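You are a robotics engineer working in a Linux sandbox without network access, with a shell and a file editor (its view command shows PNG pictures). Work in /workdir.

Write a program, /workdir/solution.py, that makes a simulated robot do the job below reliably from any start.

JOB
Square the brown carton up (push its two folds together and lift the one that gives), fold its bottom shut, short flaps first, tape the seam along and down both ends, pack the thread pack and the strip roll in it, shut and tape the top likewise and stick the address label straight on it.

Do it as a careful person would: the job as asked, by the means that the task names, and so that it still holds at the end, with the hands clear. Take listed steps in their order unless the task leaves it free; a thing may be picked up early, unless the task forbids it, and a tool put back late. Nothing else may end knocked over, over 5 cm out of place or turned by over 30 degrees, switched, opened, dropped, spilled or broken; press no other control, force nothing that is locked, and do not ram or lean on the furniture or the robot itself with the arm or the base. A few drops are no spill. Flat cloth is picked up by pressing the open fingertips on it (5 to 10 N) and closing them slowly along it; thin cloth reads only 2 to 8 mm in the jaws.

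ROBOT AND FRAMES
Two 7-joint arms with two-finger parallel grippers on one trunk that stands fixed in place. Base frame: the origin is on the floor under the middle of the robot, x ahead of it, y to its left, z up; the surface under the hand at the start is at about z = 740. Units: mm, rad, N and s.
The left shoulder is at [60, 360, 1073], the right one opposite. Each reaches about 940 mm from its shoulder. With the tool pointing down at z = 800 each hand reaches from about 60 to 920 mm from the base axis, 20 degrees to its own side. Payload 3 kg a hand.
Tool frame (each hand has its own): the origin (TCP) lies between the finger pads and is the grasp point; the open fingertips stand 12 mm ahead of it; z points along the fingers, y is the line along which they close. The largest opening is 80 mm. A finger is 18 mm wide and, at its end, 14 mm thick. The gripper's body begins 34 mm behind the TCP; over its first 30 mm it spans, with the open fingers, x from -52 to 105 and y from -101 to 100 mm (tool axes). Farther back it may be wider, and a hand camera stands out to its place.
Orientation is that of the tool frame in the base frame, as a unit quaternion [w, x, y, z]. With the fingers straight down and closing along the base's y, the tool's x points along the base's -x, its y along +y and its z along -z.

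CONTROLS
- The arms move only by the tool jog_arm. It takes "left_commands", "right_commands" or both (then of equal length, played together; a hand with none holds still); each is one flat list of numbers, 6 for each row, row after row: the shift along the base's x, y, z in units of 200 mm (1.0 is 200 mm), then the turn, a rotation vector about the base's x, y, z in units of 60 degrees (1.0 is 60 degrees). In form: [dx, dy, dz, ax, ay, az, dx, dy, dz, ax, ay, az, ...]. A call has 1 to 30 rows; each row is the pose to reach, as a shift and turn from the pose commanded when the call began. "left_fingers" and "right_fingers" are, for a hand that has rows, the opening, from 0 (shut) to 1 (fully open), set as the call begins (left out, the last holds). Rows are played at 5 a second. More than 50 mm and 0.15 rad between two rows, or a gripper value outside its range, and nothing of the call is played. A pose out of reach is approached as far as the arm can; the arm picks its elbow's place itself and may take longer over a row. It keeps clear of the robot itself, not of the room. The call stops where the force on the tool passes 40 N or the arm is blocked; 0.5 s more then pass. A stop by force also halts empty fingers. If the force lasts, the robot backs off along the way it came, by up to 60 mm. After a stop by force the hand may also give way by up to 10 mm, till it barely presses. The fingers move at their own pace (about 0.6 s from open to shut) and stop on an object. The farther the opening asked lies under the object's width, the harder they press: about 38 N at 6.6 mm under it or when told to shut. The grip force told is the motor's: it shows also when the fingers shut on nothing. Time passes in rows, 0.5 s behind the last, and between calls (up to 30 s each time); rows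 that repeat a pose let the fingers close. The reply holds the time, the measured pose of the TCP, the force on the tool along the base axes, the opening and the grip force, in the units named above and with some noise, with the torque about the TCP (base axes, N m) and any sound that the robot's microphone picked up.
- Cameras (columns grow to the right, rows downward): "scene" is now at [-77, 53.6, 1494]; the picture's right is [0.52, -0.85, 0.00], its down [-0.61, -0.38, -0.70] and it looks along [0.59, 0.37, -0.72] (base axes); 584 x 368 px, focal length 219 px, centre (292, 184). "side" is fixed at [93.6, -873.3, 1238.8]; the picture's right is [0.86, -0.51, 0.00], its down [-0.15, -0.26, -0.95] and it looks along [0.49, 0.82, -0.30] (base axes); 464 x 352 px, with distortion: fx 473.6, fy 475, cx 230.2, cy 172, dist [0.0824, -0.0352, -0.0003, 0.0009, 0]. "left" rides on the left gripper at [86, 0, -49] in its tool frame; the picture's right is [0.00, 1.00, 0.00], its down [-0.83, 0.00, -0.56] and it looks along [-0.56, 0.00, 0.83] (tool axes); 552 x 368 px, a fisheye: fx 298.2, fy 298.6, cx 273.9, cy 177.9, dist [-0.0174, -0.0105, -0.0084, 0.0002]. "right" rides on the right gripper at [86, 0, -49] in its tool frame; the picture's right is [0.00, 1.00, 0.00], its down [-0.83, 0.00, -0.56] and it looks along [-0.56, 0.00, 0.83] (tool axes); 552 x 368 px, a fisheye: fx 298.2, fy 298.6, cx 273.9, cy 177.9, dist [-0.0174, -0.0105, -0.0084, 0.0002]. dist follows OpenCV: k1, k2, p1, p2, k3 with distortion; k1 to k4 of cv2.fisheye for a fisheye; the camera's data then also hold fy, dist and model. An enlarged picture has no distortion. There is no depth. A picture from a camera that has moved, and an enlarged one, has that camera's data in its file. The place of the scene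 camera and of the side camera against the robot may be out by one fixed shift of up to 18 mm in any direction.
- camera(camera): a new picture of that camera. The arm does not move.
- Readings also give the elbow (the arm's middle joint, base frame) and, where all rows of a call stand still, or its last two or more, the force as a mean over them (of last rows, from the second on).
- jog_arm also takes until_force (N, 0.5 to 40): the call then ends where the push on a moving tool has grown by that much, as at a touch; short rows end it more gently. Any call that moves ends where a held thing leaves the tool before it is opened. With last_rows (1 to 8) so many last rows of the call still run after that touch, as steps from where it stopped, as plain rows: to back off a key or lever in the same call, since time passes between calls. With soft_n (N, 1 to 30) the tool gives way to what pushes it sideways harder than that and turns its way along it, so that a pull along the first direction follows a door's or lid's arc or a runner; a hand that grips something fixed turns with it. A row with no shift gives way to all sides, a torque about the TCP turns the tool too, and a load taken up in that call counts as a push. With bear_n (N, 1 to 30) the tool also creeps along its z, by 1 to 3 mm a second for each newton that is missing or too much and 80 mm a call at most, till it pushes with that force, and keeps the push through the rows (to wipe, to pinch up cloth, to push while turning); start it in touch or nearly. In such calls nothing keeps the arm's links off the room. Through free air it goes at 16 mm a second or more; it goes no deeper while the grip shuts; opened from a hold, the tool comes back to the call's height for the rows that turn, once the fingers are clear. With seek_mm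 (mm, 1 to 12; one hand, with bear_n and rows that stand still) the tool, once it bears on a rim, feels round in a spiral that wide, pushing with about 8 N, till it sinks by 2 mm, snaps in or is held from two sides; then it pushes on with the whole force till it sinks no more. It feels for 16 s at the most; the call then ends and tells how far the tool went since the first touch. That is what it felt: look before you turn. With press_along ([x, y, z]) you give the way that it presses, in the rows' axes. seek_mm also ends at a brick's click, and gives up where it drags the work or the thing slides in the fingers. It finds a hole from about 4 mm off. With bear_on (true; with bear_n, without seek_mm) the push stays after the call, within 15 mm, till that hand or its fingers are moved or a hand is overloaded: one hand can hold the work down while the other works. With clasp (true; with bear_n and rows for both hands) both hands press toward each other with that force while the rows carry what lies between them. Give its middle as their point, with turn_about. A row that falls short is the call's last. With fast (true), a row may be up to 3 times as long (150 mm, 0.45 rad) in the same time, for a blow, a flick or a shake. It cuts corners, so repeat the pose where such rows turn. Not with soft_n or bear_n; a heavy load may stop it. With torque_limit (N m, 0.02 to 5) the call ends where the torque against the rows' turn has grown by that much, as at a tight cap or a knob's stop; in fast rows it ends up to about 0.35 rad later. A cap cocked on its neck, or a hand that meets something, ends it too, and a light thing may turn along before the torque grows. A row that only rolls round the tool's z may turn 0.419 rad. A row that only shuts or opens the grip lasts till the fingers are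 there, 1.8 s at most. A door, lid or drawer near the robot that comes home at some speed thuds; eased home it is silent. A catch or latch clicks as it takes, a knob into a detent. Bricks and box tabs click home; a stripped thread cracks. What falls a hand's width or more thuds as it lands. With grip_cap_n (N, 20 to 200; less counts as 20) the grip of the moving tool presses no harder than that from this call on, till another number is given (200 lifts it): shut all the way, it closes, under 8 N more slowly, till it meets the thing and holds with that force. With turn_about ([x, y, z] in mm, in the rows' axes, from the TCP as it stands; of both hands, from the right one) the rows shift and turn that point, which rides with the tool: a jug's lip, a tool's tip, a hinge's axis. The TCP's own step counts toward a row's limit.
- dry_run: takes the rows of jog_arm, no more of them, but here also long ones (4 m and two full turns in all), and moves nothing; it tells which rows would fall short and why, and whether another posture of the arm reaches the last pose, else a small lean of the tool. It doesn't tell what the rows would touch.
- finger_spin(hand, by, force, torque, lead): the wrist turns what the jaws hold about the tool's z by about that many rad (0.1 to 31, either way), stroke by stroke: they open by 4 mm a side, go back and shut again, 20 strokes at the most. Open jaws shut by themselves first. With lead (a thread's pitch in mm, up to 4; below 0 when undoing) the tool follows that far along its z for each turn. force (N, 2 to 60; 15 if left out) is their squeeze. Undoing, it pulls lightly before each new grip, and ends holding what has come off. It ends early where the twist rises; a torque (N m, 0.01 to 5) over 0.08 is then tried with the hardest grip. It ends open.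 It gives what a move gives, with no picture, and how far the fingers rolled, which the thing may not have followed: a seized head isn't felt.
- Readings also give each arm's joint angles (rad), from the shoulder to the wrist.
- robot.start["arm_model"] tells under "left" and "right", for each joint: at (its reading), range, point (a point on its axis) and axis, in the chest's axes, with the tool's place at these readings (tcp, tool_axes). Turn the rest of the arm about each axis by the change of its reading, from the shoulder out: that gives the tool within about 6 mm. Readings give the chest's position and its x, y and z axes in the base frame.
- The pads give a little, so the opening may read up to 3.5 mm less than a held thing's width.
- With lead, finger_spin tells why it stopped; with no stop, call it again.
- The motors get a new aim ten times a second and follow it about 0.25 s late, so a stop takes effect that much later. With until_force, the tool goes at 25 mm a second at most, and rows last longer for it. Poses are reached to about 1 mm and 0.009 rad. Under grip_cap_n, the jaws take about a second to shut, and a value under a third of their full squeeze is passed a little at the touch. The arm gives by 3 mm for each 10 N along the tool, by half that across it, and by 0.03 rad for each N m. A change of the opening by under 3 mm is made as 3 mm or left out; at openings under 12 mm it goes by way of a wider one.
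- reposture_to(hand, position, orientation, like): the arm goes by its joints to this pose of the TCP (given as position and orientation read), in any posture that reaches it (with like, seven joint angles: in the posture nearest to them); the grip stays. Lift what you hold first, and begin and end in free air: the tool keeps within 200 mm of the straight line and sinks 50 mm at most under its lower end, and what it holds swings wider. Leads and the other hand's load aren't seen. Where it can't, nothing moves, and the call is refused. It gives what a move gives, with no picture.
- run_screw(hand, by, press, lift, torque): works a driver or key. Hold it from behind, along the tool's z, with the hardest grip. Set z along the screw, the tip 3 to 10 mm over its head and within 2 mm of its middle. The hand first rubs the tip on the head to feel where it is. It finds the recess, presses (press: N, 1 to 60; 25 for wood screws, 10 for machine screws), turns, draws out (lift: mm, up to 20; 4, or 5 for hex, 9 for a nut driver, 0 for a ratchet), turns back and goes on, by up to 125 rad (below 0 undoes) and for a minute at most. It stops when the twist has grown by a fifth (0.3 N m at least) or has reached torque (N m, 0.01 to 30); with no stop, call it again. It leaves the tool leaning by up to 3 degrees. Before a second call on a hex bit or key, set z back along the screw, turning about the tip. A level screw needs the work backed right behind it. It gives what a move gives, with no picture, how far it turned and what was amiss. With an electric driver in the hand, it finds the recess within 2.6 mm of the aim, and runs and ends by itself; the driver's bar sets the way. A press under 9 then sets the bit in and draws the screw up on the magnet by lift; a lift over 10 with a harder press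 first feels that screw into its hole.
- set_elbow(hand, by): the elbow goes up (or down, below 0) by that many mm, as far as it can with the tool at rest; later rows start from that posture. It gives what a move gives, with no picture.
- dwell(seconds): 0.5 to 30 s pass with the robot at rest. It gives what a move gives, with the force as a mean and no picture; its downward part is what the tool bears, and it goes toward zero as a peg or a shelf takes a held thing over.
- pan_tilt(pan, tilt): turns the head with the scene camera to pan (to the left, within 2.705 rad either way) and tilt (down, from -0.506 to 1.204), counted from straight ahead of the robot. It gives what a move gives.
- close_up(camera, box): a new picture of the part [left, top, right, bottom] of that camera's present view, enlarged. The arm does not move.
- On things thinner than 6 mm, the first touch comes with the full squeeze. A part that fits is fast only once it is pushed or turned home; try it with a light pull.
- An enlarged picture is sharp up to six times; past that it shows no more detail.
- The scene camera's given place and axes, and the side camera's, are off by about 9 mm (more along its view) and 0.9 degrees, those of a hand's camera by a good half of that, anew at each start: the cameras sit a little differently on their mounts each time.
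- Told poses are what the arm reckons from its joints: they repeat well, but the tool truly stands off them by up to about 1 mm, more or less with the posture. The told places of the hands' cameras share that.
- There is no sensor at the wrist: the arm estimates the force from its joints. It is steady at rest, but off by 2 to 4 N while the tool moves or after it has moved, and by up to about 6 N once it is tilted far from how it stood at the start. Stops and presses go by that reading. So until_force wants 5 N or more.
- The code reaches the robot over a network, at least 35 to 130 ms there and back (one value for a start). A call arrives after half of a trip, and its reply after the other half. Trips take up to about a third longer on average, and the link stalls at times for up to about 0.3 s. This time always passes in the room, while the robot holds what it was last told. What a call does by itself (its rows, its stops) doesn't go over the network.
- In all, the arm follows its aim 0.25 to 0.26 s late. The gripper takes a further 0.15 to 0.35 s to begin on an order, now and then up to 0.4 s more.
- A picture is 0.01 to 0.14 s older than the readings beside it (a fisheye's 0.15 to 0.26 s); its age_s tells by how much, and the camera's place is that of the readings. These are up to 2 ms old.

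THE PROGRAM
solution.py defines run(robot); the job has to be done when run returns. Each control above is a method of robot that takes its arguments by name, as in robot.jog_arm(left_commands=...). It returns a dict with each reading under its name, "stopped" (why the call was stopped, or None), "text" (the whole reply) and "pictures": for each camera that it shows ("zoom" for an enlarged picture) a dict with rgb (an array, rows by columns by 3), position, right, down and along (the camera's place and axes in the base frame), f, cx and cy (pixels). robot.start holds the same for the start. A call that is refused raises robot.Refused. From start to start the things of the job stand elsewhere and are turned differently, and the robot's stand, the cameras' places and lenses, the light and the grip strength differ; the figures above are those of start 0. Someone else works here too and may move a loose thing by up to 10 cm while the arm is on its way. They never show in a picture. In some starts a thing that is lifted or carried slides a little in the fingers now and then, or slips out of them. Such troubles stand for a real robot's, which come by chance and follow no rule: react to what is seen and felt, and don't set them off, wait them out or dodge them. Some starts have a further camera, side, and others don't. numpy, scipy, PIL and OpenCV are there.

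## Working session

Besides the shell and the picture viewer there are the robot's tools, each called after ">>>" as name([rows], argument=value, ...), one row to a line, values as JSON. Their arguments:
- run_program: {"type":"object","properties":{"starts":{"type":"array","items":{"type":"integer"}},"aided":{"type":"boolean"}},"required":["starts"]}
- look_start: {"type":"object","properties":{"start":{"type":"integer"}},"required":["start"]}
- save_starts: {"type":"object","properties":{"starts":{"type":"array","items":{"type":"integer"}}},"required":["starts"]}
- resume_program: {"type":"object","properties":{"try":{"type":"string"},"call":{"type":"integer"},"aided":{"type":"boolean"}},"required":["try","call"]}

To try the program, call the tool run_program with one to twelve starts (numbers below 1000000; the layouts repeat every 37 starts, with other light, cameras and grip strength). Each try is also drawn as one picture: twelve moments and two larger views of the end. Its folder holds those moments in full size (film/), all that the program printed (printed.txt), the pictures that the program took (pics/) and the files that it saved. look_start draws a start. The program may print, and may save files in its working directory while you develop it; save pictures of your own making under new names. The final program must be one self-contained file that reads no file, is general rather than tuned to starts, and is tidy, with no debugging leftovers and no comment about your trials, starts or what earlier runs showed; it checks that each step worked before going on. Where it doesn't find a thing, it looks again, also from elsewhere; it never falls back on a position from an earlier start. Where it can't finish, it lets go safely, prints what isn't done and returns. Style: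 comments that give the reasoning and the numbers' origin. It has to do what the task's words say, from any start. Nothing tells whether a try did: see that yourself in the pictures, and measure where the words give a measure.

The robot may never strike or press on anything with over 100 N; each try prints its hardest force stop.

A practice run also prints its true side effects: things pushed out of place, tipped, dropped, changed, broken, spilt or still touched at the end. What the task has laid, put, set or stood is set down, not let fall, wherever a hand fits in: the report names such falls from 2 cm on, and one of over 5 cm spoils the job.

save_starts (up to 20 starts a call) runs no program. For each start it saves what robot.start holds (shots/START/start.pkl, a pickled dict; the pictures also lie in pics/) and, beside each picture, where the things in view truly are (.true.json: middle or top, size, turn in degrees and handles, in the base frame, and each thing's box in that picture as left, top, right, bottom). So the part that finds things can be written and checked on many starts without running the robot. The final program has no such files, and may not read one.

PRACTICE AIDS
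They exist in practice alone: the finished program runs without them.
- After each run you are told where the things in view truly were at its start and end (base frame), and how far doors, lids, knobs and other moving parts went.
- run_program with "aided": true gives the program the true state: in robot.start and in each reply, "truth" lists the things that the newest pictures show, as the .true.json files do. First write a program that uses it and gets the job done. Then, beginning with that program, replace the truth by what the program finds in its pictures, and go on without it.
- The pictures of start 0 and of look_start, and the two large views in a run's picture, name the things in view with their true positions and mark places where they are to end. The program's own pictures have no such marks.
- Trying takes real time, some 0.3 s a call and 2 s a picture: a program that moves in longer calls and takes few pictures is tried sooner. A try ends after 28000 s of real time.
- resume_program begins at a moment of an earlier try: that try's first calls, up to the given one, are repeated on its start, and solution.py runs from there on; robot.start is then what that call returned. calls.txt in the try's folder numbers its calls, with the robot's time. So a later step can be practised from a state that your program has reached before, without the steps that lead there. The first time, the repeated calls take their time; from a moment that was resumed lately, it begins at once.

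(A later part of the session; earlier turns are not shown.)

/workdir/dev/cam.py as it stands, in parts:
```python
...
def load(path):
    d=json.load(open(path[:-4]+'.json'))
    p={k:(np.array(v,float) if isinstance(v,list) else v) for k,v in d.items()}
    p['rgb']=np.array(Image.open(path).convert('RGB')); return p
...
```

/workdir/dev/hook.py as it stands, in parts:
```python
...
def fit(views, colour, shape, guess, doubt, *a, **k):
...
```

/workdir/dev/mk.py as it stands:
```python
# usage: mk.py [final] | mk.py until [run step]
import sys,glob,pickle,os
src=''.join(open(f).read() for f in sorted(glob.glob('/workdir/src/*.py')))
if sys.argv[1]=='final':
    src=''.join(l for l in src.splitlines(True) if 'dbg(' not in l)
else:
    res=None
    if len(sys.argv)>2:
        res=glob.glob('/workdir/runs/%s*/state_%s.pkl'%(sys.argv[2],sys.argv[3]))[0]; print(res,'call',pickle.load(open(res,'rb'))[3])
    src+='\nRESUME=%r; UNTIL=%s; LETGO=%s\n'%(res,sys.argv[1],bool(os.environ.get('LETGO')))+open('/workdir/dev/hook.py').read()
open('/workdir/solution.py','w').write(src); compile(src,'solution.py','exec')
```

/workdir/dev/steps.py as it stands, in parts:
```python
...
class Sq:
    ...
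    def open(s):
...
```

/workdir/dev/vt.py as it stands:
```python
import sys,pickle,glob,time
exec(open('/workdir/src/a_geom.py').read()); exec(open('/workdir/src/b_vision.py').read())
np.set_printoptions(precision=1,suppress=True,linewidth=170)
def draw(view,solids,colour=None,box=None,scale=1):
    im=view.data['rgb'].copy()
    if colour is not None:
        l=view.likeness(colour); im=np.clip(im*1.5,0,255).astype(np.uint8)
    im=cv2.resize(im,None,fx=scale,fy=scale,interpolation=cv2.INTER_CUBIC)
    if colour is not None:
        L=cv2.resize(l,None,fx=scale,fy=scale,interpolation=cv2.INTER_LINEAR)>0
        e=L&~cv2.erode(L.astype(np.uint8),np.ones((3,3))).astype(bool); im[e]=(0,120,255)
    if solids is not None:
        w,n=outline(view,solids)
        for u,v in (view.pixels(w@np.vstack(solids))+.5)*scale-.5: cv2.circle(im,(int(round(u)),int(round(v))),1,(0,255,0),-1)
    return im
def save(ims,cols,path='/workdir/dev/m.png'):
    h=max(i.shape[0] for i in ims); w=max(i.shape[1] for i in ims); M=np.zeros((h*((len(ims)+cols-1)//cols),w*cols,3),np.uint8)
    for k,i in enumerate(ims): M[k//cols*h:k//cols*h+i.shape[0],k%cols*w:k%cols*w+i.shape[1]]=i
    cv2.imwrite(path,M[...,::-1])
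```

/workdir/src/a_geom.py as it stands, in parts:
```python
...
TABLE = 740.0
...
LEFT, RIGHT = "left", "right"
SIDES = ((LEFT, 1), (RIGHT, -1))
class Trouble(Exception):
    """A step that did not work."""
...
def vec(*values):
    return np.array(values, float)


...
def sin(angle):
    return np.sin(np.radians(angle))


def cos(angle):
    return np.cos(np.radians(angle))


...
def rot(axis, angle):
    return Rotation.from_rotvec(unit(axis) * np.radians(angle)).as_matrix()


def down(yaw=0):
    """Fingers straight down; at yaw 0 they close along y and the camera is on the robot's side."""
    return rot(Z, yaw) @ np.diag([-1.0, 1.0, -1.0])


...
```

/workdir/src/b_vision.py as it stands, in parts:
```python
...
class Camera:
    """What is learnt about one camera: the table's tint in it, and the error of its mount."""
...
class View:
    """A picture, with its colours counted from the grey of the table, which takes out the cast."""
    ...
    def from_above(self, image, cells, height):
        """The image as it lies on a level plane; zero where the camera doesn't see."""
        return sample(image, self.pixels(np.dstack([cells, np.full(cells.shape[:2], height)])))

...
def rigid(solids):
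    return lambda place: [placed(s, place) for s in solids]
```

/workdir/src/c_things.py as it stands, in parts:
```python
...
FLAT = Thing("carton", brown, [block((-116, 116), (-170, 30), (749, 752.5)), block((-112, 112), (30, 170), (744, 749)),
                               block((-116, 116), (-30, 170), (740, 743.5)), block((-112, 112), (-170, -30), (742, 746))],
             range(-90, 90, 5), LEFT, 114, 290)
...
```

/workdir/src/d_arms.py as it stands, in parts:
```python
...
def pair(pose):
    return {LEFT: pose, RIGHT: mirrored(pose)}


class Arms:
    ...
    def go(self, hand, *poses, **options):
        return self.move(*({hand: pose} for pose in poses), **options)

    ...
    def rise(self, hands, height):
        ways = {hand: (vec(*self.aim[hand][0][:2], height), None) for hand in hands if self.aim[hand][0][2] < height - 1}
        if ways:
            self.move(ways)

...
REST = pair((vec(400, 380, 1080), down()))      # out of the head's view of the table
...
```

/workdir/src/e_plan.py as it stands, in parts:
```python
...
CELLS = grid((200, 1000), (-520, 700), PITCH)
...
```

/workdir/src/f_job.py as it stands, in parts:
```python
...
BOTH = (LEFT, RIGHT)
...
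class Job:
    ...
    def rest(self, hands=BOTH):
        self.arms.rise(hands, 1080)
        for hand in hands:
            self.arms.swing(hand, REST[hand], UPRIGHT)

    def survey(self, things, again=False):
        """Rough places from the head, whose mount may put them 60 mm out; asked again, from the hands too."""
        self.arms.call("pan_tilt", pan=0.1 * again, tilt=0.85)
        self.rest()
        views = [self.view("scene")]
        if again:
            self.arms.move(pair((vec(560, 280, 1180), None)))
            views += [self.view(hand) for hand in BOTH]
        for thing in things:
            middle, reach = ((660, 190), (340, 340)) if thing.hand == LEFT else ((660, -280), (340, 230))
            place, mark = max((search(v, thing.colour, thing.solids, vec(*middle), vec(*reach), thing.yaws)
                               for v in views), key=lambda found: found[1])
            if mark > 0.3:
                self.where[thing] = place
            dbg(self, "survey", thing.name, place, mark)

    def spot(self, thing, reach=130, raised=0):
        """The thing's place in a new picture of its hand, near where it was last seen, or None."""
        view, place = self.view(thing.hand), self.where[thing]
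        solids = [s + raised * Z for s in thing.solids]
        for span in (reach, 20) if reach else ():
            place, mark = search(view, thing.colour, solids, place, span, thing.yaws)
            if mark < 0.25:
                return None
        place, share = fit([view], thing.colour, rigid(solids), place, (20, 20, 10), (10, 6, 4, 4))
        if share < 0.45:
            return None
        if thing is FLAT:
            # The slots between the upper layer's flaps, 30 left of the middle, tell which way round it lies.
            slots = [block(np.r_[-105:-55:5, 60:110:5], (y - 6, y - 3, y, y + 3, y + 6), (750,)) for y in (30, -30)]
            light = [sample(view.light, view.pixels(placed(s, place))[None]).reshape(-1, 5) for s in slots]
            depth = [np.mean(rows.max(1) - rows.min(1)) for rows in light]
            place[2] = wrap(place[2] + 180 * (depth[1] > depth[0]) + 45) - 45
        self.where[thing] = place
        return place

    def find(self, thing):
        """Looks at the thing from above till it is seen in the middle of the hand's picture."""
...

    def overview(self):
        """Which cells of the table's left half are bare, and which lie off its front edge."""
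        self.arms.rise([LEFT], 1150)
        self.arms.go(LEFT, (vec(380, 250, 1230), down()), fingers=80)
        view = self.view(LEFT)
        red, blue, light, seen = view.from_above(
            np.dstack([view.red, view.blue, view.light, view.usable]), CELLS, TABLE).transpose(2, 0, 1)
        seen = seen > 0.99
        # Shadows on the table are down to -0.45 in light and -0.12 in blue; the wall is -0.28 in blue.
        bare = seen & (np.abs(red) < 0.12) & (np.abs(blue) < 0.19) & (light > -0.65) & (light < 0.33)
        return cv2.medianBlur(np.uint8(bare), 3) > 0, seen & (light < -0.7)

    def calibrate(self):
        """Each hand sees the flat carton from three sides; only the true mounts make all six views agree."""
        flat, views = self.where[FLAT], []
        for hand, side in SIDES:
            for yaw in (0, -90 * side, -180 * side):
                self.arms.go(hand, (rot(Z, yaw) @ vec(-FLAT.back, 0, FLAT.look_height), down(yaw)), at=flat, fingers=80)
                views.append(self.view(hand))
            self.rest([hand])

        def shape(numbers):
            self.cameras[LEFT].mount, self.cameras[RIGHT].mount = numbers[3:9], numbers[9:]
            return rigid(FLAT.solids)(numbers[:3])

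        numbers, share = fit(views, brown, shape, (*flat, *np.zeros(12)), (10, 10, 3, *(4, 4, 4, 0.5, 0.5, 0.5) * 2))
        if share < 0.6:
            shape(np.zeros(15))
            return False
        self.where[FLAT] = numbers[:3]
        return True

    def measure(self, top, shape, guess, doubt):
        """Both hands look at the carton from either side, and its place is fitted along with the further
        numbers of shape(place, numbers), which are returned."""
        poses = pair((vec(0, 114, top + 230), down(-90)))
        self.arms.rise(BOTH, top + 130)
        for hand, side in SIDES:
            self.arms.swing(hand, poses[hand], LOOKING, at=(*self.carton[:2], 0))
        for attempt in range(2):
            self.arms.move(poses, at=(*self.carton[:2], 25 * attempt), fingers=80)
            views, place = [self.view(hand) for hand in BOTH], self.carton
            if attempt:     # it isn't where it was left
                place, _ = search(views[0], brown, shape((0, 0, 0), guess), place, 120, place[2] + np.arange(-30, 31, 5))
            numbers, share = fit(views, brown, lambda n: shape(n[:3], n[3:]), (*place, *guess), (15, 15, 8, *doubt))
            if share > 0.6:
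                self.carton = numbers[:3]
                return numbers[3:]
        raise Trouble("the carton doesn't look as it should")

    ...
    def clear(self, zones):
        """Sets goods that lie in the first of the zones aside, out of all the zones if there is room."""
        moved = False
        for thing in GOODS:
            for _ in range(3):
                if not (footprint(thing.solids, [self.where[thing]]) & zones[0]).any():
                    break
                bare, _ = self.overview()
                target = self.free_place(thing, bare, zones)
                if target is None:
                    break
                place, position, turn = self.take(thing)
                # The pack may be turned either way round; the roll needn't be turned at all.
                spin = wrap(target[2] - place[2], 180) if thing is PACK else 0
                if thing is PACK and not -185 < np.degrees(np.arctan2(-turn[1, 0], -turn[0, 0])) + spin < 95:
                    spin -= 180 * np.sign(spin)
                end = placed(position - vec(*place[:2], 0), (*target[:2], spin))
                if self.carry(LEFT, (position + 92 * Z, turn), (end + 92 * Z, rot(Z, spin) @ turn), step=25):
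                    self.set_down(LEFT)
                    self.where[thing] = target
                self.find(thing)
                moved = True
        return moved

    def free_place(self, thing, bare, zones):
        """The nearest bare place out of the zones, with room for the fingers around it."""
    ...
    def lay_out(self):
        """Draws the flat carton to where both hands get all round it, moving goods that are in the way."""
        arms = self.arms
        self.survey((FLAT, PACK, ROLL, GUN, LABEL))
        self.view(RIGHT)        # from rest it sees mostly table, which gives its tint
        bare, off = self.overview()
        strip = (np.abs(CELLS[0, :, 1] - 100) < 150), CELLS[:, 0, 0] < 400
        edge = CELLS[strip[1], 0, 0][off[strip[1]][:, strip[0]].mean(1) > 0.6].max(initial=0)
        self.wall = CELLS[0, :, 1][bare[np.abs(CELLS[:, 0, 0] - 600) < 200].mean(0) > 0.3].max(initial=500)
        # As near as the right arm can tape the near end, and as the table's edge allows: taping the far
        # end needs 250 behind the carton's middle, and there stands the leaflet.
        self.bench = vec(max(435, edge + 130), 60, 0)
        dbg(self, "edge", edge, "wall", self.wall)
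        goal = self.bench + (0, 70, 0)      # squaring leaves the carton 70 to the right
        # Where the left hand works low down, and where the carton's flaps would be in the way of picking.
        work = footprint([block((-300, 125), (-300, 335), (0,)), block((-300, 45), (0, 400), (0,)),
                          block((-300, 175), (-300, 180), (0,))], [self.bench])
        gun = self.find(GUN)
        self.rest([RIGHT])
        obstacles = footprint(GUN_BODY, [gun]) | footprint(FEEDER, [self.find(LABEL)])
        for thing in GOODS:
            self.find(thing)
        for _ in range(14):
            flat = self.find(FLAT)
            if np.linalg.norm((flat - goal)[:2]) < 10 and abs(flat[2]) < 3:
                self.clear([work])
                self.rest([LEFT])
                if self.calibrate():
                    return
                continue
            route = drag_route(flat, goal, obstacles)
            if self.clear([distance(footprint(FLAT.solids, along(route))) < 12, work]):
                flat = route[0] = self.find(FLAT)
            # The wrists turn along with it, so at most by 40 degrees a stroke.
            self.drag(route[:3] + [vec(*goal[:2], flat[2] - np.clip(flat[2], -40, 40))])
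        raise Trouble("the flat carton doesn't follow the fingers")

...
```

View /workdir/dev/m.png

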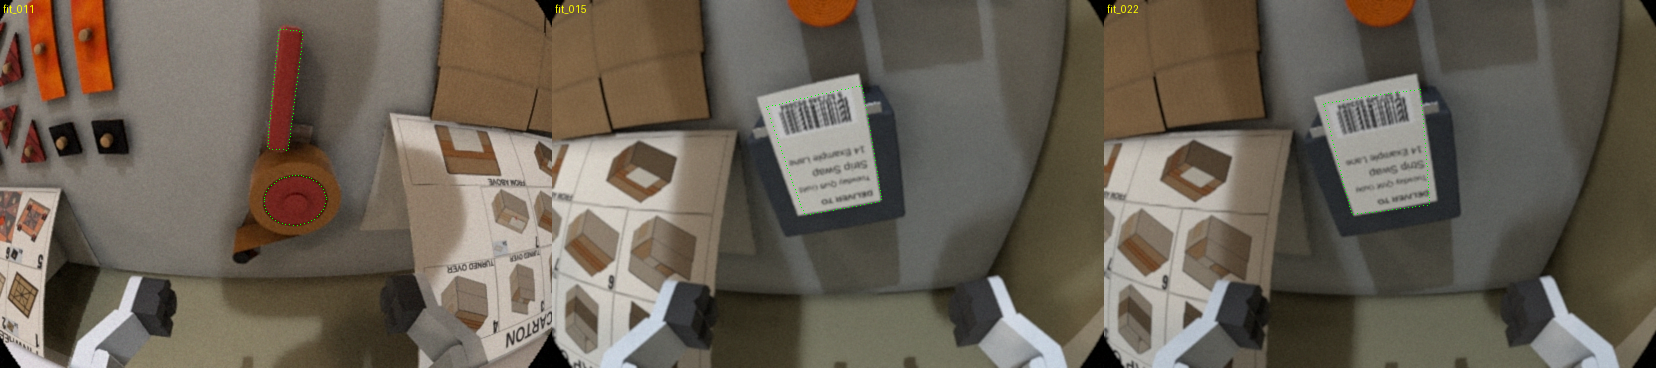

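```bash
cd /workdir; cat runs/058*/pics/018_left.json; python3 - <<'E'
import json,pickle
L=[json.loads(l) for l in open('/workdir/runs/058_start15/log.jsonl')]
for l in L:
    if l['n'] in (11,15):
        print(l['n'],{k:l['r'][k] for k in ('left_position','left_orientation','right_position','right_orientation')})
        for t in l['r']['truth']:
            if 'label' in t['name'] or 'gun' in t['name']: print(t)
d=pickle.load(open('/workdir/runs/056_start2/data.pkl','rb'))
print(type(d),len(d))
print(d.keys() if isinstance(d,dict) else [ (type(x), x.keys() if isinstance(x,dict) else x[0]) for x in d])
E
```

```text
{"position": [567.2, 258.1, 1034.8], "right": [0.0014, 1.0, -0.0016], "down": [0.8277, -0.0003, 0.5612], "along": [0.5612, -0.0021, -0.8277], "f": 298.2, "cx": 273.9, "cy": 177.9, "fy": 298.6, "dist": [-0.0174, -0.0105, -0.0084, 0.0002], "model": "fisheye", "age_s": 0.214}Traceback (most recent call last):
  File "<stdin>", line 5, in <module>
KeyError: 'left_position'
```

```bash
cd /workdir; python3 - <<'E'
import json,pickle
L=[json.loads(l) for l in open('/workdir/runs/058_start15/log.jsonl')]
for l in L:
    if l['n'] in (10,11,14,15):
        print(l['n'],{k:l['r'].get(k) for k in ('clock','left_position','left_orientation','right_position','right_orientation')}, list(l['r'].keys()) if l['n']==11 else '')
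        for t in l['r'].get('truth',[]):
            if 'label' in t['name'] or 'gun' in t['name']: print(t)
d=pickle.load(open('/workdir/runs/056_start2/data.pkl','rb'))
print(type(d),len(d))
print(d.keys() if isinstance(d,dict) else [ (type(x), list(x.keys()) if isinstance(x,dict) else x[0]) for x in d])
E
cat runs/056_start2/solution.py | tail -40
```

```text
10 {'clock': 10.5, 'left_position': [379.5, 249.9, 1230.2], 'left_orientation': [0.002, 0.0, 1.0, 0.0], 'right_position': [647.5, -393.0, 1015.0], 'right_orientation': [-0.002, -0.002, 1.0, 0.0]} 
{'name': 'address label', 'centre': [686.0, 255.0, 815.0], 'size': [76.0, 114.0, 0.0], 'yaw': -78.0, 'tilt': 0, 'foot_top_z': [814.0, 816.0]}
{'name': 'red tape gun', 'centre': [734.0, -376.0, 769.0], 'size': [307.0, 125.0, 58.0], 'yaw': -6.0, 'tilt': 0, 'foot_top_z': [740.0, 798.0], 'handles': [[639.0, -383.0, 769.0]]}
11 {'clock': None, 'left_position': None, 'left_orientation': None, 'right_position': None, 'right_orientation': None} ['stopped', 'text', 'taken', 'truth']
{'name': 'address label', 'centre': [686.0, 255.0, 815.0], 'size': [76.0, 114.0, 0.0], 'yaw': -78.0, 'tilt': 0, 'foot_top_z': [814.0, 816.0]}
{'name': 'red tape gun', 'centre': [734.0, -376.0, 769.0], 'size': [307.0, 125.0, 58.0], 'yaw': -6.0, 'tilt': 0, 'foot_top_z': [740.0, 798.0], 'handles': [[639.0, -383.0, 769.0]]}
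14 {'clock': 16.5, 'left_position': [652.9, 257.9, 985.7], 'left_orientation': [0.0, 0.0, 1.0, -0.001], 'right_position': [399.6, -380.1, 1080.3], 'right_orientation': [0.0, -0.002, 1.0, 0.0]} 
{'name': 'address label', 'centre': [686.0, 255.0, 815.0], 'size': [76.0, 114.0, 0.0], 'yaw': -78.0, 'tilt': 0, 'foot_top_z': [814.0, 816.0]}
{'name': 'label feeder', 'centre': [711.0, 261.0, 777.0], 'size': [120.0, 118.0, 75.0], 'yaw': -78.0, 'tilt': 0, 'foot_top_z': [740.0, 815.0]}
15 {'clock': None, 'left_position': None, 'left_orientation': None, 'right_position': None, 'right_orientation': None} 
{'name': 'address label', 'centre': [686.0, 255.0, 815.0], 'size': [76.0, 114.0, 0.0], 'yaw': -78.0, 'tilt': 0, 'foot_top_z': [814.0, 816.0]}
{'name': 'label feeder', 'centre': [711.0, 261.0, 777.0], 'size': [120.0, 118.0, 75.0], 'yaw': -78.0, 'tilt': 0, 'foot_top_z': [740.0, 815.0]}
<class 'tuple'> 2
[(<class 'list'>, ('scene', {'position': array([ -65.6,   -0. , 1488.7]), 'right': array([-3.e-04, -1.e+00,  0.e+00]), 'down': array([-7.519e-01,  2.000e-04, -6.593e-01]), 'along': array([ 6.593e-01, -2.000e-04, -7.519e-01]), 'f': 303.6, 'cx': 292.0, 'cy': 184.0, 'age_s': 0.028, 'rgb': array([[[129, 117, 114],
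        [121, 107, 104],
        [121, 111, 107],
        ...,
        [ 97,  87,  84],
        [ 95,  86,  83],
        [100,  90,  84]],

       [[117, 107, 102],
        [121, 110, 104],
        [119, 110, 103],
        ...,
        [ 93,  84,  80],
        [ 97,  88,  85],
        [ 98,  88,  83]],

       [[121, 110, 103],
        [121, 109, 103],
        [119, 109, 101],
        ...,
        [ 93,  86,  81],
        [ 98,  91,  85],
        [ 95,  92,  84]],

       ...,

       [[180, 171, 172],
        [180, 172, 172],
        [179, 170, 174],
        ...,
        [186, 179, 181],
        [185, 177, 179],
        [185, 177, 178]],

       [[181, 171, 170],
        [182, 172, 173],
        [181, 172, 174],
        ...,
        [185, 178, 181],
        [186, 179, 181],
        [184, 176, 177]],

       [[179, 170, 171],
        [180, 171, 171],
        [181, 171, 172],
        ...,
        [185, 178, 182],
        [187, 180, 183],
        [181, 175, 175]]], shape=(368, 584, 3), dtype=uint8)}, {'left': (array([ 400.3,  380.4, 1079.3]), array([[-1.      ,  0.      ,  0.      ],
       [ 0.      ,  0.999998, -0.002   ],
       [-0.      , -0.002   , -0.999998]])), 'right': (array([ 399.3, -380.1, 1079.9]), array([[-9.999980e-01, -1.999996e-06,  1.999996e-03],
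       [ 1.999996e-06,  9.999980e-01,  1.999996e-03],
       [-1.999996e-03,  1.999996e-03, -9.999960e-01]]))})), (<class 'dict'>, ['brown carton', 'thread pack', 'brown carton inside', 'strip roll', 'address label', 'brown carton right top flap', 'brown carton back top flap', 'brown carton right wall', 'brown carton back wall'])]
import sys,time,pickle; sys.path.insert(0,'/workdir/dev')
from steps import *
def run(robot):
    g=Rig(robot); D=[]; T={}
    def keep(tag,p):
        T.update(g.truth()); D.append((tag,p,{h:g.pose(h) for h in('left','right')}))
    RL=(A(400,380,1080),down(0)); RR=(A(400,-380,1080),down(0))
    g.call('pan_tilt',pan=0,tilt=.85); g.move(left=RL,right=RR,log=False)
    p=g.pic('scene'); keep('scene',p)
    for y0,y1 in((-560,560),(-120,540),(-540,120)):
        uv=project(p,A([[x,y,740] for x in(380,900) for y in(y0,y1)])); keep('zoom',g.zoom('scene',[*np.maximum(uv.min(0),0),*np.minimum(uv.max(0),(583,367))]))
    try:
        for n,h,dz in(('red tape gun','right',200),('thread pack','left',170),('strip roll','left',170),('address label','left',130)):
            P=A(T[n]['centre']); g.move(**{h:(P+A(-70,0,dz),down(0))},log=False); keep(n,g.pic(h))
        g.move(left=RL,right=RR,log=False)
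    except Exception as e: print(e)
    pickle.dump((D,T),open('data.pkl','wb'))
```

```bash
cd /workdir; python3 - <<'E'
import json,glob,numpy as np
for s in range(37):
    f=glob.glob(f'/workdir/shots/{s}/**/*scene*.true.json',recursive=True)
    T={}
    for g in glob.glob(f'/workdir/shots/{s}/**/*.true.json',recursive=True):
        d=json.load(open(g)); d=d if isinstance(d,list) else d.get('things',d)
        for t in d: T[t['name']]=t
    c=T.get('brown carton')
    if not c: print(s,'none'); continue
    y=c['yaw']; m=np.array(c['centre'][:2])+70*np.array([np.cos(np.radians(y)),np.sin(np.radians(y))])
    print(s,m.round(),y+90,*[ (n[:6],T[n]['centre'][:2]) for n in('thread pack','strip roll') if n in T],sep=' ',end=' | ' if s%2==0 else '\n')
E
cat > dev/t3.py <<'E'
exec(open('/workdir/dev/vt.py').read()); exec(open('/workdir/src/c_things.py').read()); exec(open('/workdir/src/e_plan.py').read())
import json
def load(f):
    p=json.load(open(f+'.json')); p['rgb']=cv2.imread(f+'.png')[...,::-1].copy(); return p
if __name__=='__main__':
    v=View(load(sys.argv[1]),Camera(),80)
    top=v.from_above(np.dstack([v.red,v.blue,v.light,v.usable]),CELLS,TABLE)
    rgb=v.from_above(v.data['rgb'],CELLS,TABLE).astype(np.uint8)
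    f=lambda a,s: np.dstack([np.clip(128+a*s,0,255).astype(np.uint8)]*3)
    save([v.data['rgb']]+[cv2.resize(i[::-1,::-1],None,fx=1.8,fy=1.8) for i in(rgb,f(top[...,0],500),f(top[...,1],500),f(top[...,2],150))],3)
    for y in range(480,660,12):
        j=(y+520)//4; print(y,np.median(top[50:150,j],axis=0).round(2).tolist())
E
python3 dev/t3.py runs/058_start15/pics/010_left
```

```text
0 [657.  -6.] 16.0 ('thread', [651.0, 403.0]) ('strip ', [630.0, 268.0]) | 1 [610.  -3.] -17.0 ('thread', [607.0, 349.0]) ('strip ', [660.0, 248.0])
2 [503. -33.] -39.0 ('thread', [590.0, 222.0]) ('strip ', [719.0, 98.0]) | 3 [671.  27.] 23.0 ('thread', [578.0, 353.0]) ('strip ', [729.0, 386.0])
4 none
5 [639. -36.] 3.0 ('thread', [660.0, 242.0]) ('strip ', [649.0, 352.0])
6 [675.  63.] -12.0 ('thread', [636.0, 417.0]) ('strip ', [675.0, 326.0]) | 7 none
8 [700. -81.] 8.0 ('thread', [696.0, 313.0]) ('strip ', [648.0, 175.0]) | 9 none
10 [567.  79.] -8.0 ('thread', [539.0, 451.0]) ('strip ', [731.0, 447.0]) | 11 [670. -36.] -24.0 ('thread', [635.0, 247.0]) ('strip ', [763.0, 218.0])
12 none
13 none
14 [663. -11.] 23.0 ('thread', [633.0, 261.0]) ('strip ', [536.0, 391.0]) | 15 [565. -32.] 0.0 ('thread', [479.0, 334.0]) ('strip ', [562.0, 255.0])
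16 none
17 none
18 [673.   1.] -1.0 ('thread', [402.0, 239.0]) ('strip ', [730.0, 448.0]) | 19 [623.  57.] 37.0 ('thread', [668.0, 348.0]) ('strip ', [538.0, 302.0])
20 none
21 [439. -26.] 259.0 ('thread', [664.0, 250.0]) ('strip ', [603.0, 389.0])
22 [723. -46.] 0.0 ('thread', [601.0, 247.0]) ('strip ', [772.0, 213.0]) | 23 [657. -25.] -30.0 ('thread', [605.0, 313.0]) ('strip ', [739.0, 280.0])
24 [681. -22.] 8.0 ('thread', [504.0, 389.0]) ('strip ', [456.0, 222.0]) | 25 none
26 none
27 [568. -40.] 24.0 ('thread', [612.0, 226.0]) ('strip ', [421.0, 191.0])
28 [559. -40.] 10.0 ('thread', [573.0, 335.0]) ('strip ', [603.0, 214.0]) | 29 [667.  81.] 248.0 ('thread', [474.0, 316.0]) ('strip ', [669.0, 328.0])
30 [604.  78.] 17.0 ('thread', [716.0, 277.0]) ('strip ', [606.0, 427.0]) | 31 none
32 [702.  27.] -19.0 ('thread', [754.0, 388.0]) ('strip ', [545.0, 310.0]) | 33 [545. -18.] -4.0 ('thread', [655.0, 309.0]) ('strip ', [491.0, 242.0])
34 [636.  36.] 20.0 ('thread', [733.0, 397.0]) ('strip ', [595.0, 288.0]) | 35 [660. -69.] 23.0 ('thread', [647.0, 423.0]) ('strip ', [466.0, 188.0])
36 [554.  11.] 8.0 ('thread', [566.0, 339.0]) ('strip ', [476.0, 318.0]) | 480 [0.0, -0.029999999329447746, -0.3400000035762787, 1.0]
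492 [0.009999999776482582, -0.029999999329447746, -0.3499999940395355, 1.0]
504 [0.009999999776482582, -0.029999999329447746, -0.3499999940395355, 1.0]
516 [0.009999999776482582, -0.029999999329447746, -0.3799999952316284, 1.0]
528 [0.009999999776482582, -0.029999999329447746, -0.4300000071525574, 1.0]
540 [0.0, -0.03999999910593033, -0.5299999713897705, 1.0]
552 [0.03999999910593033, -0.23000000417232513, -0.8500000238418579, 1.0]
564 [0.03999999910593033, -0.23999999463558197, -0.6499999761581421, 1.0]
576 [0.03999999910593033, -0.2199999988079071, -0.4699999988079071, 1.0]
588 [0.05000000074505806, -0.2199999988079071, -0.4399999976158142, 1.0]
600 [0.05000000074505806, -0.2199999988079071, -0.4300000071525574, 1.0]
612 [0.05999999865889549, -0.2199999988079071, -0.41999998688697815, 1.0]
624 [0.05999999865889549, -0.2199999988079071, -0.41999998688697815, 1.0]
636 [0.05999999865889549, -0.2199999988079071, -0.4099999964237213, 1.0]
648 [0.05000000074505806, -0.2199999988079071, -0.4000000059604645, 1.0]
```

View /workdir/dev/m.png

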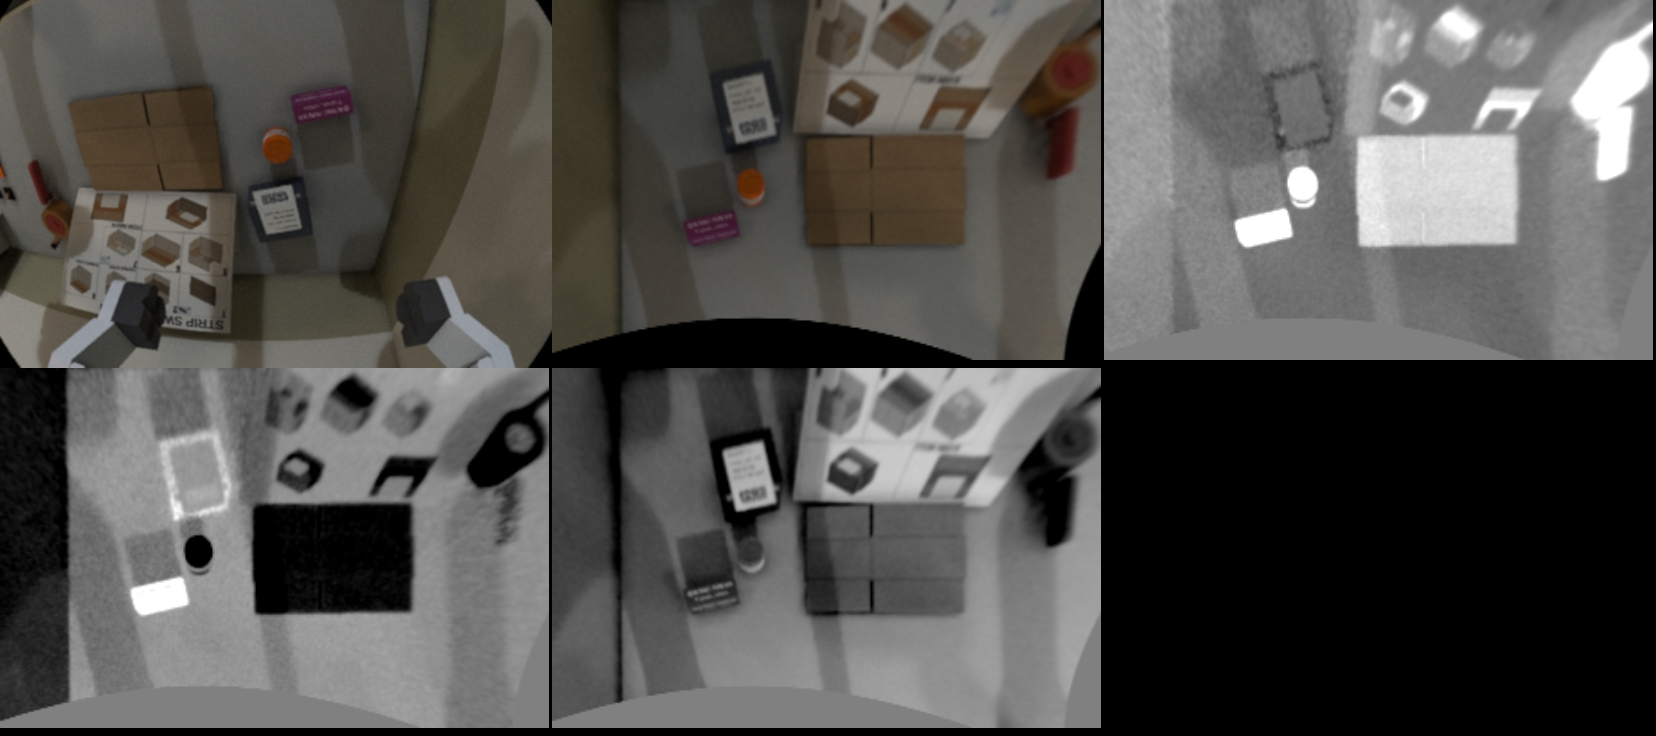

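```bash
cd /workdir; python3 - <<'E'
import re
p='src/f_job.py'; s=open(p).read()
s=s.replace("pair((vec(560, 280, 1180), None))","pair((vec(560, 280, 1180), down()))")
s=s.replace("""        if share < 0.45:
            return None
        if thing is FLAT""","""        if share < 0.45 and view.camera.mount.any():       # till the mount is known, no outline fits well
            return None
        if thing is FLAT""")
a=s.index("    def overview(self):"); b=s.index("    def measure(self")
s=s[:a]+'''    def overview(self):
        """Looks over the table from high up. Gives its bare cells, and where its front edge and the wall are."""
        self.arms.rise([LEFT], 1150)
        self.arms.go(LEFT, (vec(380, 250, 1230), down()), fingers=80)
        view = self.view(LEFT)
        red, blue, light, seen = view.from_above(
            np.dstack([view.red, view.blue, view.light, view.usable]), CELLS, TABLE).transpose(2, 0, 1)
        xs, ys, seen = CELLS[:, 0, 0], CELLS[0, :, 1], seen > 0.99
        # Shadows on the table are down to -0.45 in light and -0.12 in blue; the floor is darker still.
        bare = seen & (np.abs(red) < 0.12) & (np.abs(blue) < 0.19) & (light > -0.65) & (light < 0.33)
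        floor = (seen & (light < -0.7))[:, np.abs(ys - 100) < 150].mean(1) > 0.6
        # The wall is less blue than the table, and dark at its foot.
        across = np.median((blue + 0.3 * light)[np.abs(xs - 600) < 200], axis=0)
        fall = (across[:-3] - across[3:]) * (ys[:-3] > 480)
        return cv2.medianBlur(np.uint8(bare), 3) > 0, xs[floor & (xs < 400)].max(initial=0), ys[fall.argmax() + 1]

    def calibrate(self, flat):
        """Each hand sees the flat carton from three sides; only the true mounts make all six views agree."""
        views = []
        for hand, side in SIDES:
            for yaw in (0, -50 * side, -100 * side):
                self.arms.go(hand, (rot(Z, yaw) @ vec(-FLAT.back, 0, FLAT.look_height), down(yaw)), at=(*flat[:2], 0),
                             fingers=80)
                views.append(self.view(hand))
            self.arms.go(hand, REST[hand])

        def shape(numbers):
            self.cameras[LEFT].mount, self.cameras[RIGHT].mount = numbers[3:9], numbers[9:]
            return rigid(FLAT.solids)(numbers[:3])

        before = np.r_[flat, self.cameras[LEFT].mount, self.cameras[RIGHT].mount]
        numbers, share = fit(views, brown, shape, before, (15, 15, 4, *(5, 5, 10, 0.6, 0.6, 0.6) * 2))
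        shape(numbers if share > 0.6 else before)
        if share > 0.6:
            self.where[FLAT] = numbers[:3]
        return share > 0.6

'''+s[b:]
s=s.replace("bare, _ = self.overview()\n                target = self.free_place(thing, bare, zones)","target = self.free_place(thing, self.overview()[0], zones)")
a=s.index("        bare, off = self.overview()"); b=s.index("        # As near as the right arm")
s=s[:a]+'''        self.view(LEFT)
        if not any(self.calibrate(self.find(FLAT)) for _ in range(3)):
            raise Trouble("the hands' pictures of the flat carton don't agree")
        _, edge, self.wall = self.overview()
'''+s[b:]
s=s.replace("""        self.view(RIGHT)        # from rest it sees mostly table, which gives its tint
        self.view(LEFT)
""","""        for hand in BOTH:
            self.view(hand)     # from rest a hand sees mostly table, which gives its camera's tint
""")
s=s.replace("""                self.rest([LEFT])
                if self.calibrate():
""","""                self.arms.rise([LEFT], FLAT.look_height)
                if self.calibrate(flat):
""")
open(p,'w').write(s)
E
python3 dev/mk.py 12
```

```text
(no output)
```

>>> run_program(starts=[15], aided=true)

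```text
start 15: the program ran to its end; ended at 123 s after 96 calls; force stops 0; side effects: none; picture: runs/059_start15/film.png
truly, at the start (base frame, mm): brown carton middle [565.0, 38.0, 742.0], turned -90.0 degrees; thread pack middle [479.0, 334.0, 765.0], turned -77.0 degrees; brown carton inside top [525.0, 38.0, 813.0], turned -90.0 degrees; strip roll middle [562.0, 255.0, 765.0], turned -103.0 degrees; address label middle [686.0, 255.0, 815.0], turned -78.0 degrees; brown carton back bottom flap middle [483.0, -102.0, 751.0], turned to 0.0 degrees (shut 90.0, open 0.0); brown carton back wall middle [565.0, -102.0, 751.0], turned to 178.0 degrees (shut 90.0, open 0.0); brown carton right bottom flap middle [487.0, -132.0, 744.0], turned to -0.0 degrees (shut 90.0, open 0.0); brown carton right wall middle [565.0, -132.0, 744.0], turned to 2.0 degrees (shut 90.0, open 0.0); brown carton back top flap middle [646.0, -102.0, 751.0], turned to 0.0 degrees (shut 90.0, open 0.0); brown carton right top flap middle [642.0, -132.0, 744.0], turned to -0.0 degrees (shut 90.0, open 0.0); brown carton front bottom flap middle [483.0, 38.0, 742.0], turned to 0.0 degrees (shut 90.0, open 0.0); carton leaflet middle [782.0, -50.0, 873.0], turned -92.0 degrees; brown carton left bottom flap middle [487.0, 68.0, 748.0], turned to 0.0 degrees (shut 90.0, open 0.0); brown carton left wall middle [565.0, 68.0, 748.0], turned to 2.0 degrees (shut 90.0, open 0.0); brown carton front top flap middle [646.0, 38.0, 742.0], turned to 0.0 degrees (shut 90.0, open 0.0)
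truly, at the end (base frame, mm): brown carton middle [565.0, 38.0, 742.0], turned -90.0 degrees; thread pack middle [620.0, 364.0, 765.0], turned -1.0 degrees; brown carton inside top [525.0, 38.0, 813.0], turned -90.0 degrees; strip roll middle [562.0, 255.0, 765.0], turned -103.0 degrees; address label middle [686.0, 255.0, 815.0], turned -78.0 degrees; label feeder middle [711.0, 261.0, 777.0], turned -78.0 degrees; brown carton left wall middle [565.0, 68.0, 748.0], turned to 2.0 degrees (shut 90.0, open 0.0); brown carton left bottom flap middle [487.0, 68.0, 748.0], turned to 0.0 degrees (shut 90.0, open 0.0); brown carton left top flap middle [642.0, 68.0, 748.0], turned to 0.0 degrees (shut 90.0, open 0.0); brown carton front bottom flap middle [483.0, 38.0, 742.0], turned to 0.0 degrees (shut 90.0, open 0.0); brown carton front top flap middle [646.0, 38.0, 742.0], turned to 0.0 degrees (shut 90.0, open 0.0); brown carton back wall middle [565.0, -102.0, 751.0], turned to 178.0 degrees (shut 90.0, open 0.0); carton leaflet middle [782.0, -50.0, 873.0], turned -92.0 degrees; brown carton back bottom flap middle [483.0, -102.0, 751.0], turned to 0.0 degrees (shut 90.0, open 0.0); brown carton back top flap middle [646.0, -102.0, 751.0], turned to 0.0 degrees (shut 90.0, open 0.0); brown carton right wall middle [565.0, -132.0, 744.0], turned to 2.0 degrees (shut 90.0, open 0.0)
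truly, parts that move: brown carton back bottom flap turns from 90 (shut) to 0 (open) degrees: 0 at the start, 0 to 0 on the way, 0 at the end; brown carton back wall turns from 90 (shut) to 0 (open) degrees: 178 at the start, 178 to 178 on the way, 178 at the end; brown carton right bottom flap turns from 90 (shut) to 0 (open) degrees: -0 at the start, -0 to -0 on the way, -0 at the end; brown carton right wall turns from 90 (shut) to 0 (open) degrees: 2 at the start, 2 to 2 on the way, 2 at the end; brown carton back top flap turns from 90 (shut) to 0 (open) degrees: 0 at the start, 0 to 0 on the way, 0 at the end; brown carton right top flap turns from 90 (shut) to 0 (open) degrees: -0 at the start, -0 to -0 on the way, -0 at the end; brown carton front bottom flap turns from 90 (shut) to 0 (open) degrees: 0 at the start, 0 to 0 on the way, 0 at the end; brown carton left bottom flap turns from 90 (shut) to 0 (open) degrees: 0 at the start, 0 to 0 on the way, 0 at the end
 rbf:0 rw:2
  #5 survey address label [704. 258.  10.] 0.8667645 || C [565.0, 38.0, 742.0] y-90.0 t0 bbf:0 rbf:0 rw:2
  #9 spot carton [564.2 -31.1   0.1] share 0.44 
  #23 calibrate [565.9 -31.8   0.1  -2.2  -5.9  11.5  -0.3  -0.1  -0.2   1.3  -1.2  -5.9   0.2  -0.3   0. ] share 0.76 || C [565.0, 38.0, 742.0] y-90.0 t0 bbf:0 rbf:0 rw:2
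  #26 edge 0.0 wall 536.0 || bbf:0 rbf:0 rw:2
  #28 spot tape gun [ 705.1 -387.9   -5.5] share 0.95 err [10.1  0.4  0.5]
  #32 spot address label [686.2 255.3  13.1] share 0.65 err [0.2 0.3 1.1]
  #34 spot thread pack [480.  333.5 -76.4] share 1.00 err [ 1.  -0.5  0.6]
  #36 spot strip roll [559.9 254.8  -5.3] share 0.60 err [-2.1 -0.2  0. ]
  #39 spot carton [565.9 -33.   -0.3] share 0.78 
  #44 spot thread pack [480.7 334.1 -76.5] share 1.00 err [1.7 0.1 0.5]
  #46 spot thread pack None share 0.00 
  #49 spot thread pack [548.2 394.4 -82.6] share 1.00 err [0.2 0.4 0.4]
  #51 spot thread pack [547.9 394.  -81.6] share 0.95 err [-0.1 -0.   1.4]
  #53 spot thread pack [548.9 395.3 -82.7] share 0.73 err [0.9 1.3 0.3]
  #64 spot thread pack [620.1 363.9   0.1] share 0.97 err [ 0.1 -0.1  1.1]
  #69 spot strip roll [562.6 253.8  -3.3] share 0.59 err [ 0.6 -1.2  0. ]
  #71 spot strip roll None share 0.43 
  #74 spot strip roll [559.5 254.4   0. ] share 0.50 err [-2.5 -0.6  0. ]
  #76 spot strip roll None share 0.43 
  #79 spot strip roll [559.5 254.5   5.6] share 0.51 err [-2.5 -0.5  0. ]
  #81 spot strip roll None share 0.36 
  #84 spot strip roll [558.8 254.8   2.6] share 0.48 err [-3.2 -0.2  0. ]
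  #86 spot strip roll None share 0.43 
  #89 spot strip roll [560.  254.6   5.9] share 0.60 err [-2.  -0.4  0. ]
  #91 spot strip roll None share 0.45 
  #94 spot strip roll [559.6 254.4   6. ] share 0.60 err [-2.4 -0.6  0. ]
  #96 spot strip roll None share 0.38 
Traceback (most recent call last):
  File "solution.py", line 1296, in run
    step()
    ~~~~^^
  File "solution.py", line 838, in lay_out
    if self.clear([distance(footprint(FLAT.solids, along(route))) < 12, work]):
       ~~~~~~~~~~^^^^^^^^^^^^^^^^^^^^^^^^^^^^^^^^^^^^^^^^^^^^^^^^^^^^^^^^^^^^^
  File "solution.py", line 770, in clear
    place, position, turn = self.take(thing)
                            ~~~~~~~~~^^^^^^^
  File "solution.py", line 734, in take
    raise Trouble(f"the {thing.name} can't be picked up")
<run_path>.Trouble: the strip roll can't be picked up
FAILED draw the flat carton to the work place the strip roll can't be picked up @ 96
END @ 96 ey 413
```

```bash
cd /workdir; python3 - <<'E'
import cv2,numpy as np
R='runs/059_start15/'
def crop(n,b,k): 
    im=cv2.imread(R+'fit_%03d.png'%n); return cv2.resize(im[b[1]:b[3],b[0]:b[2]],None,fx=k,fy=k,interpolation=cv2.INTER_NEAREST)
a=[crop(36,(200,70,360,230),3),crop(71,(170,90,410,330),2),crop(32,(200,60,360,220),3),crop(53,(150,90,390,330),2)]
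top=np.hstack(a); c=cv2.imread(R+'fit_023.png'); c=np.vstack([c[:,:1656],c[:,1656:]]); c=cv2.copyMakeBorder(c,0,0,0,top.shape[1]-c.shape[1],0)
cv2.imwrite('dev/m.png',np.vstack([top,c]))
E
```

```text
(no output)
```

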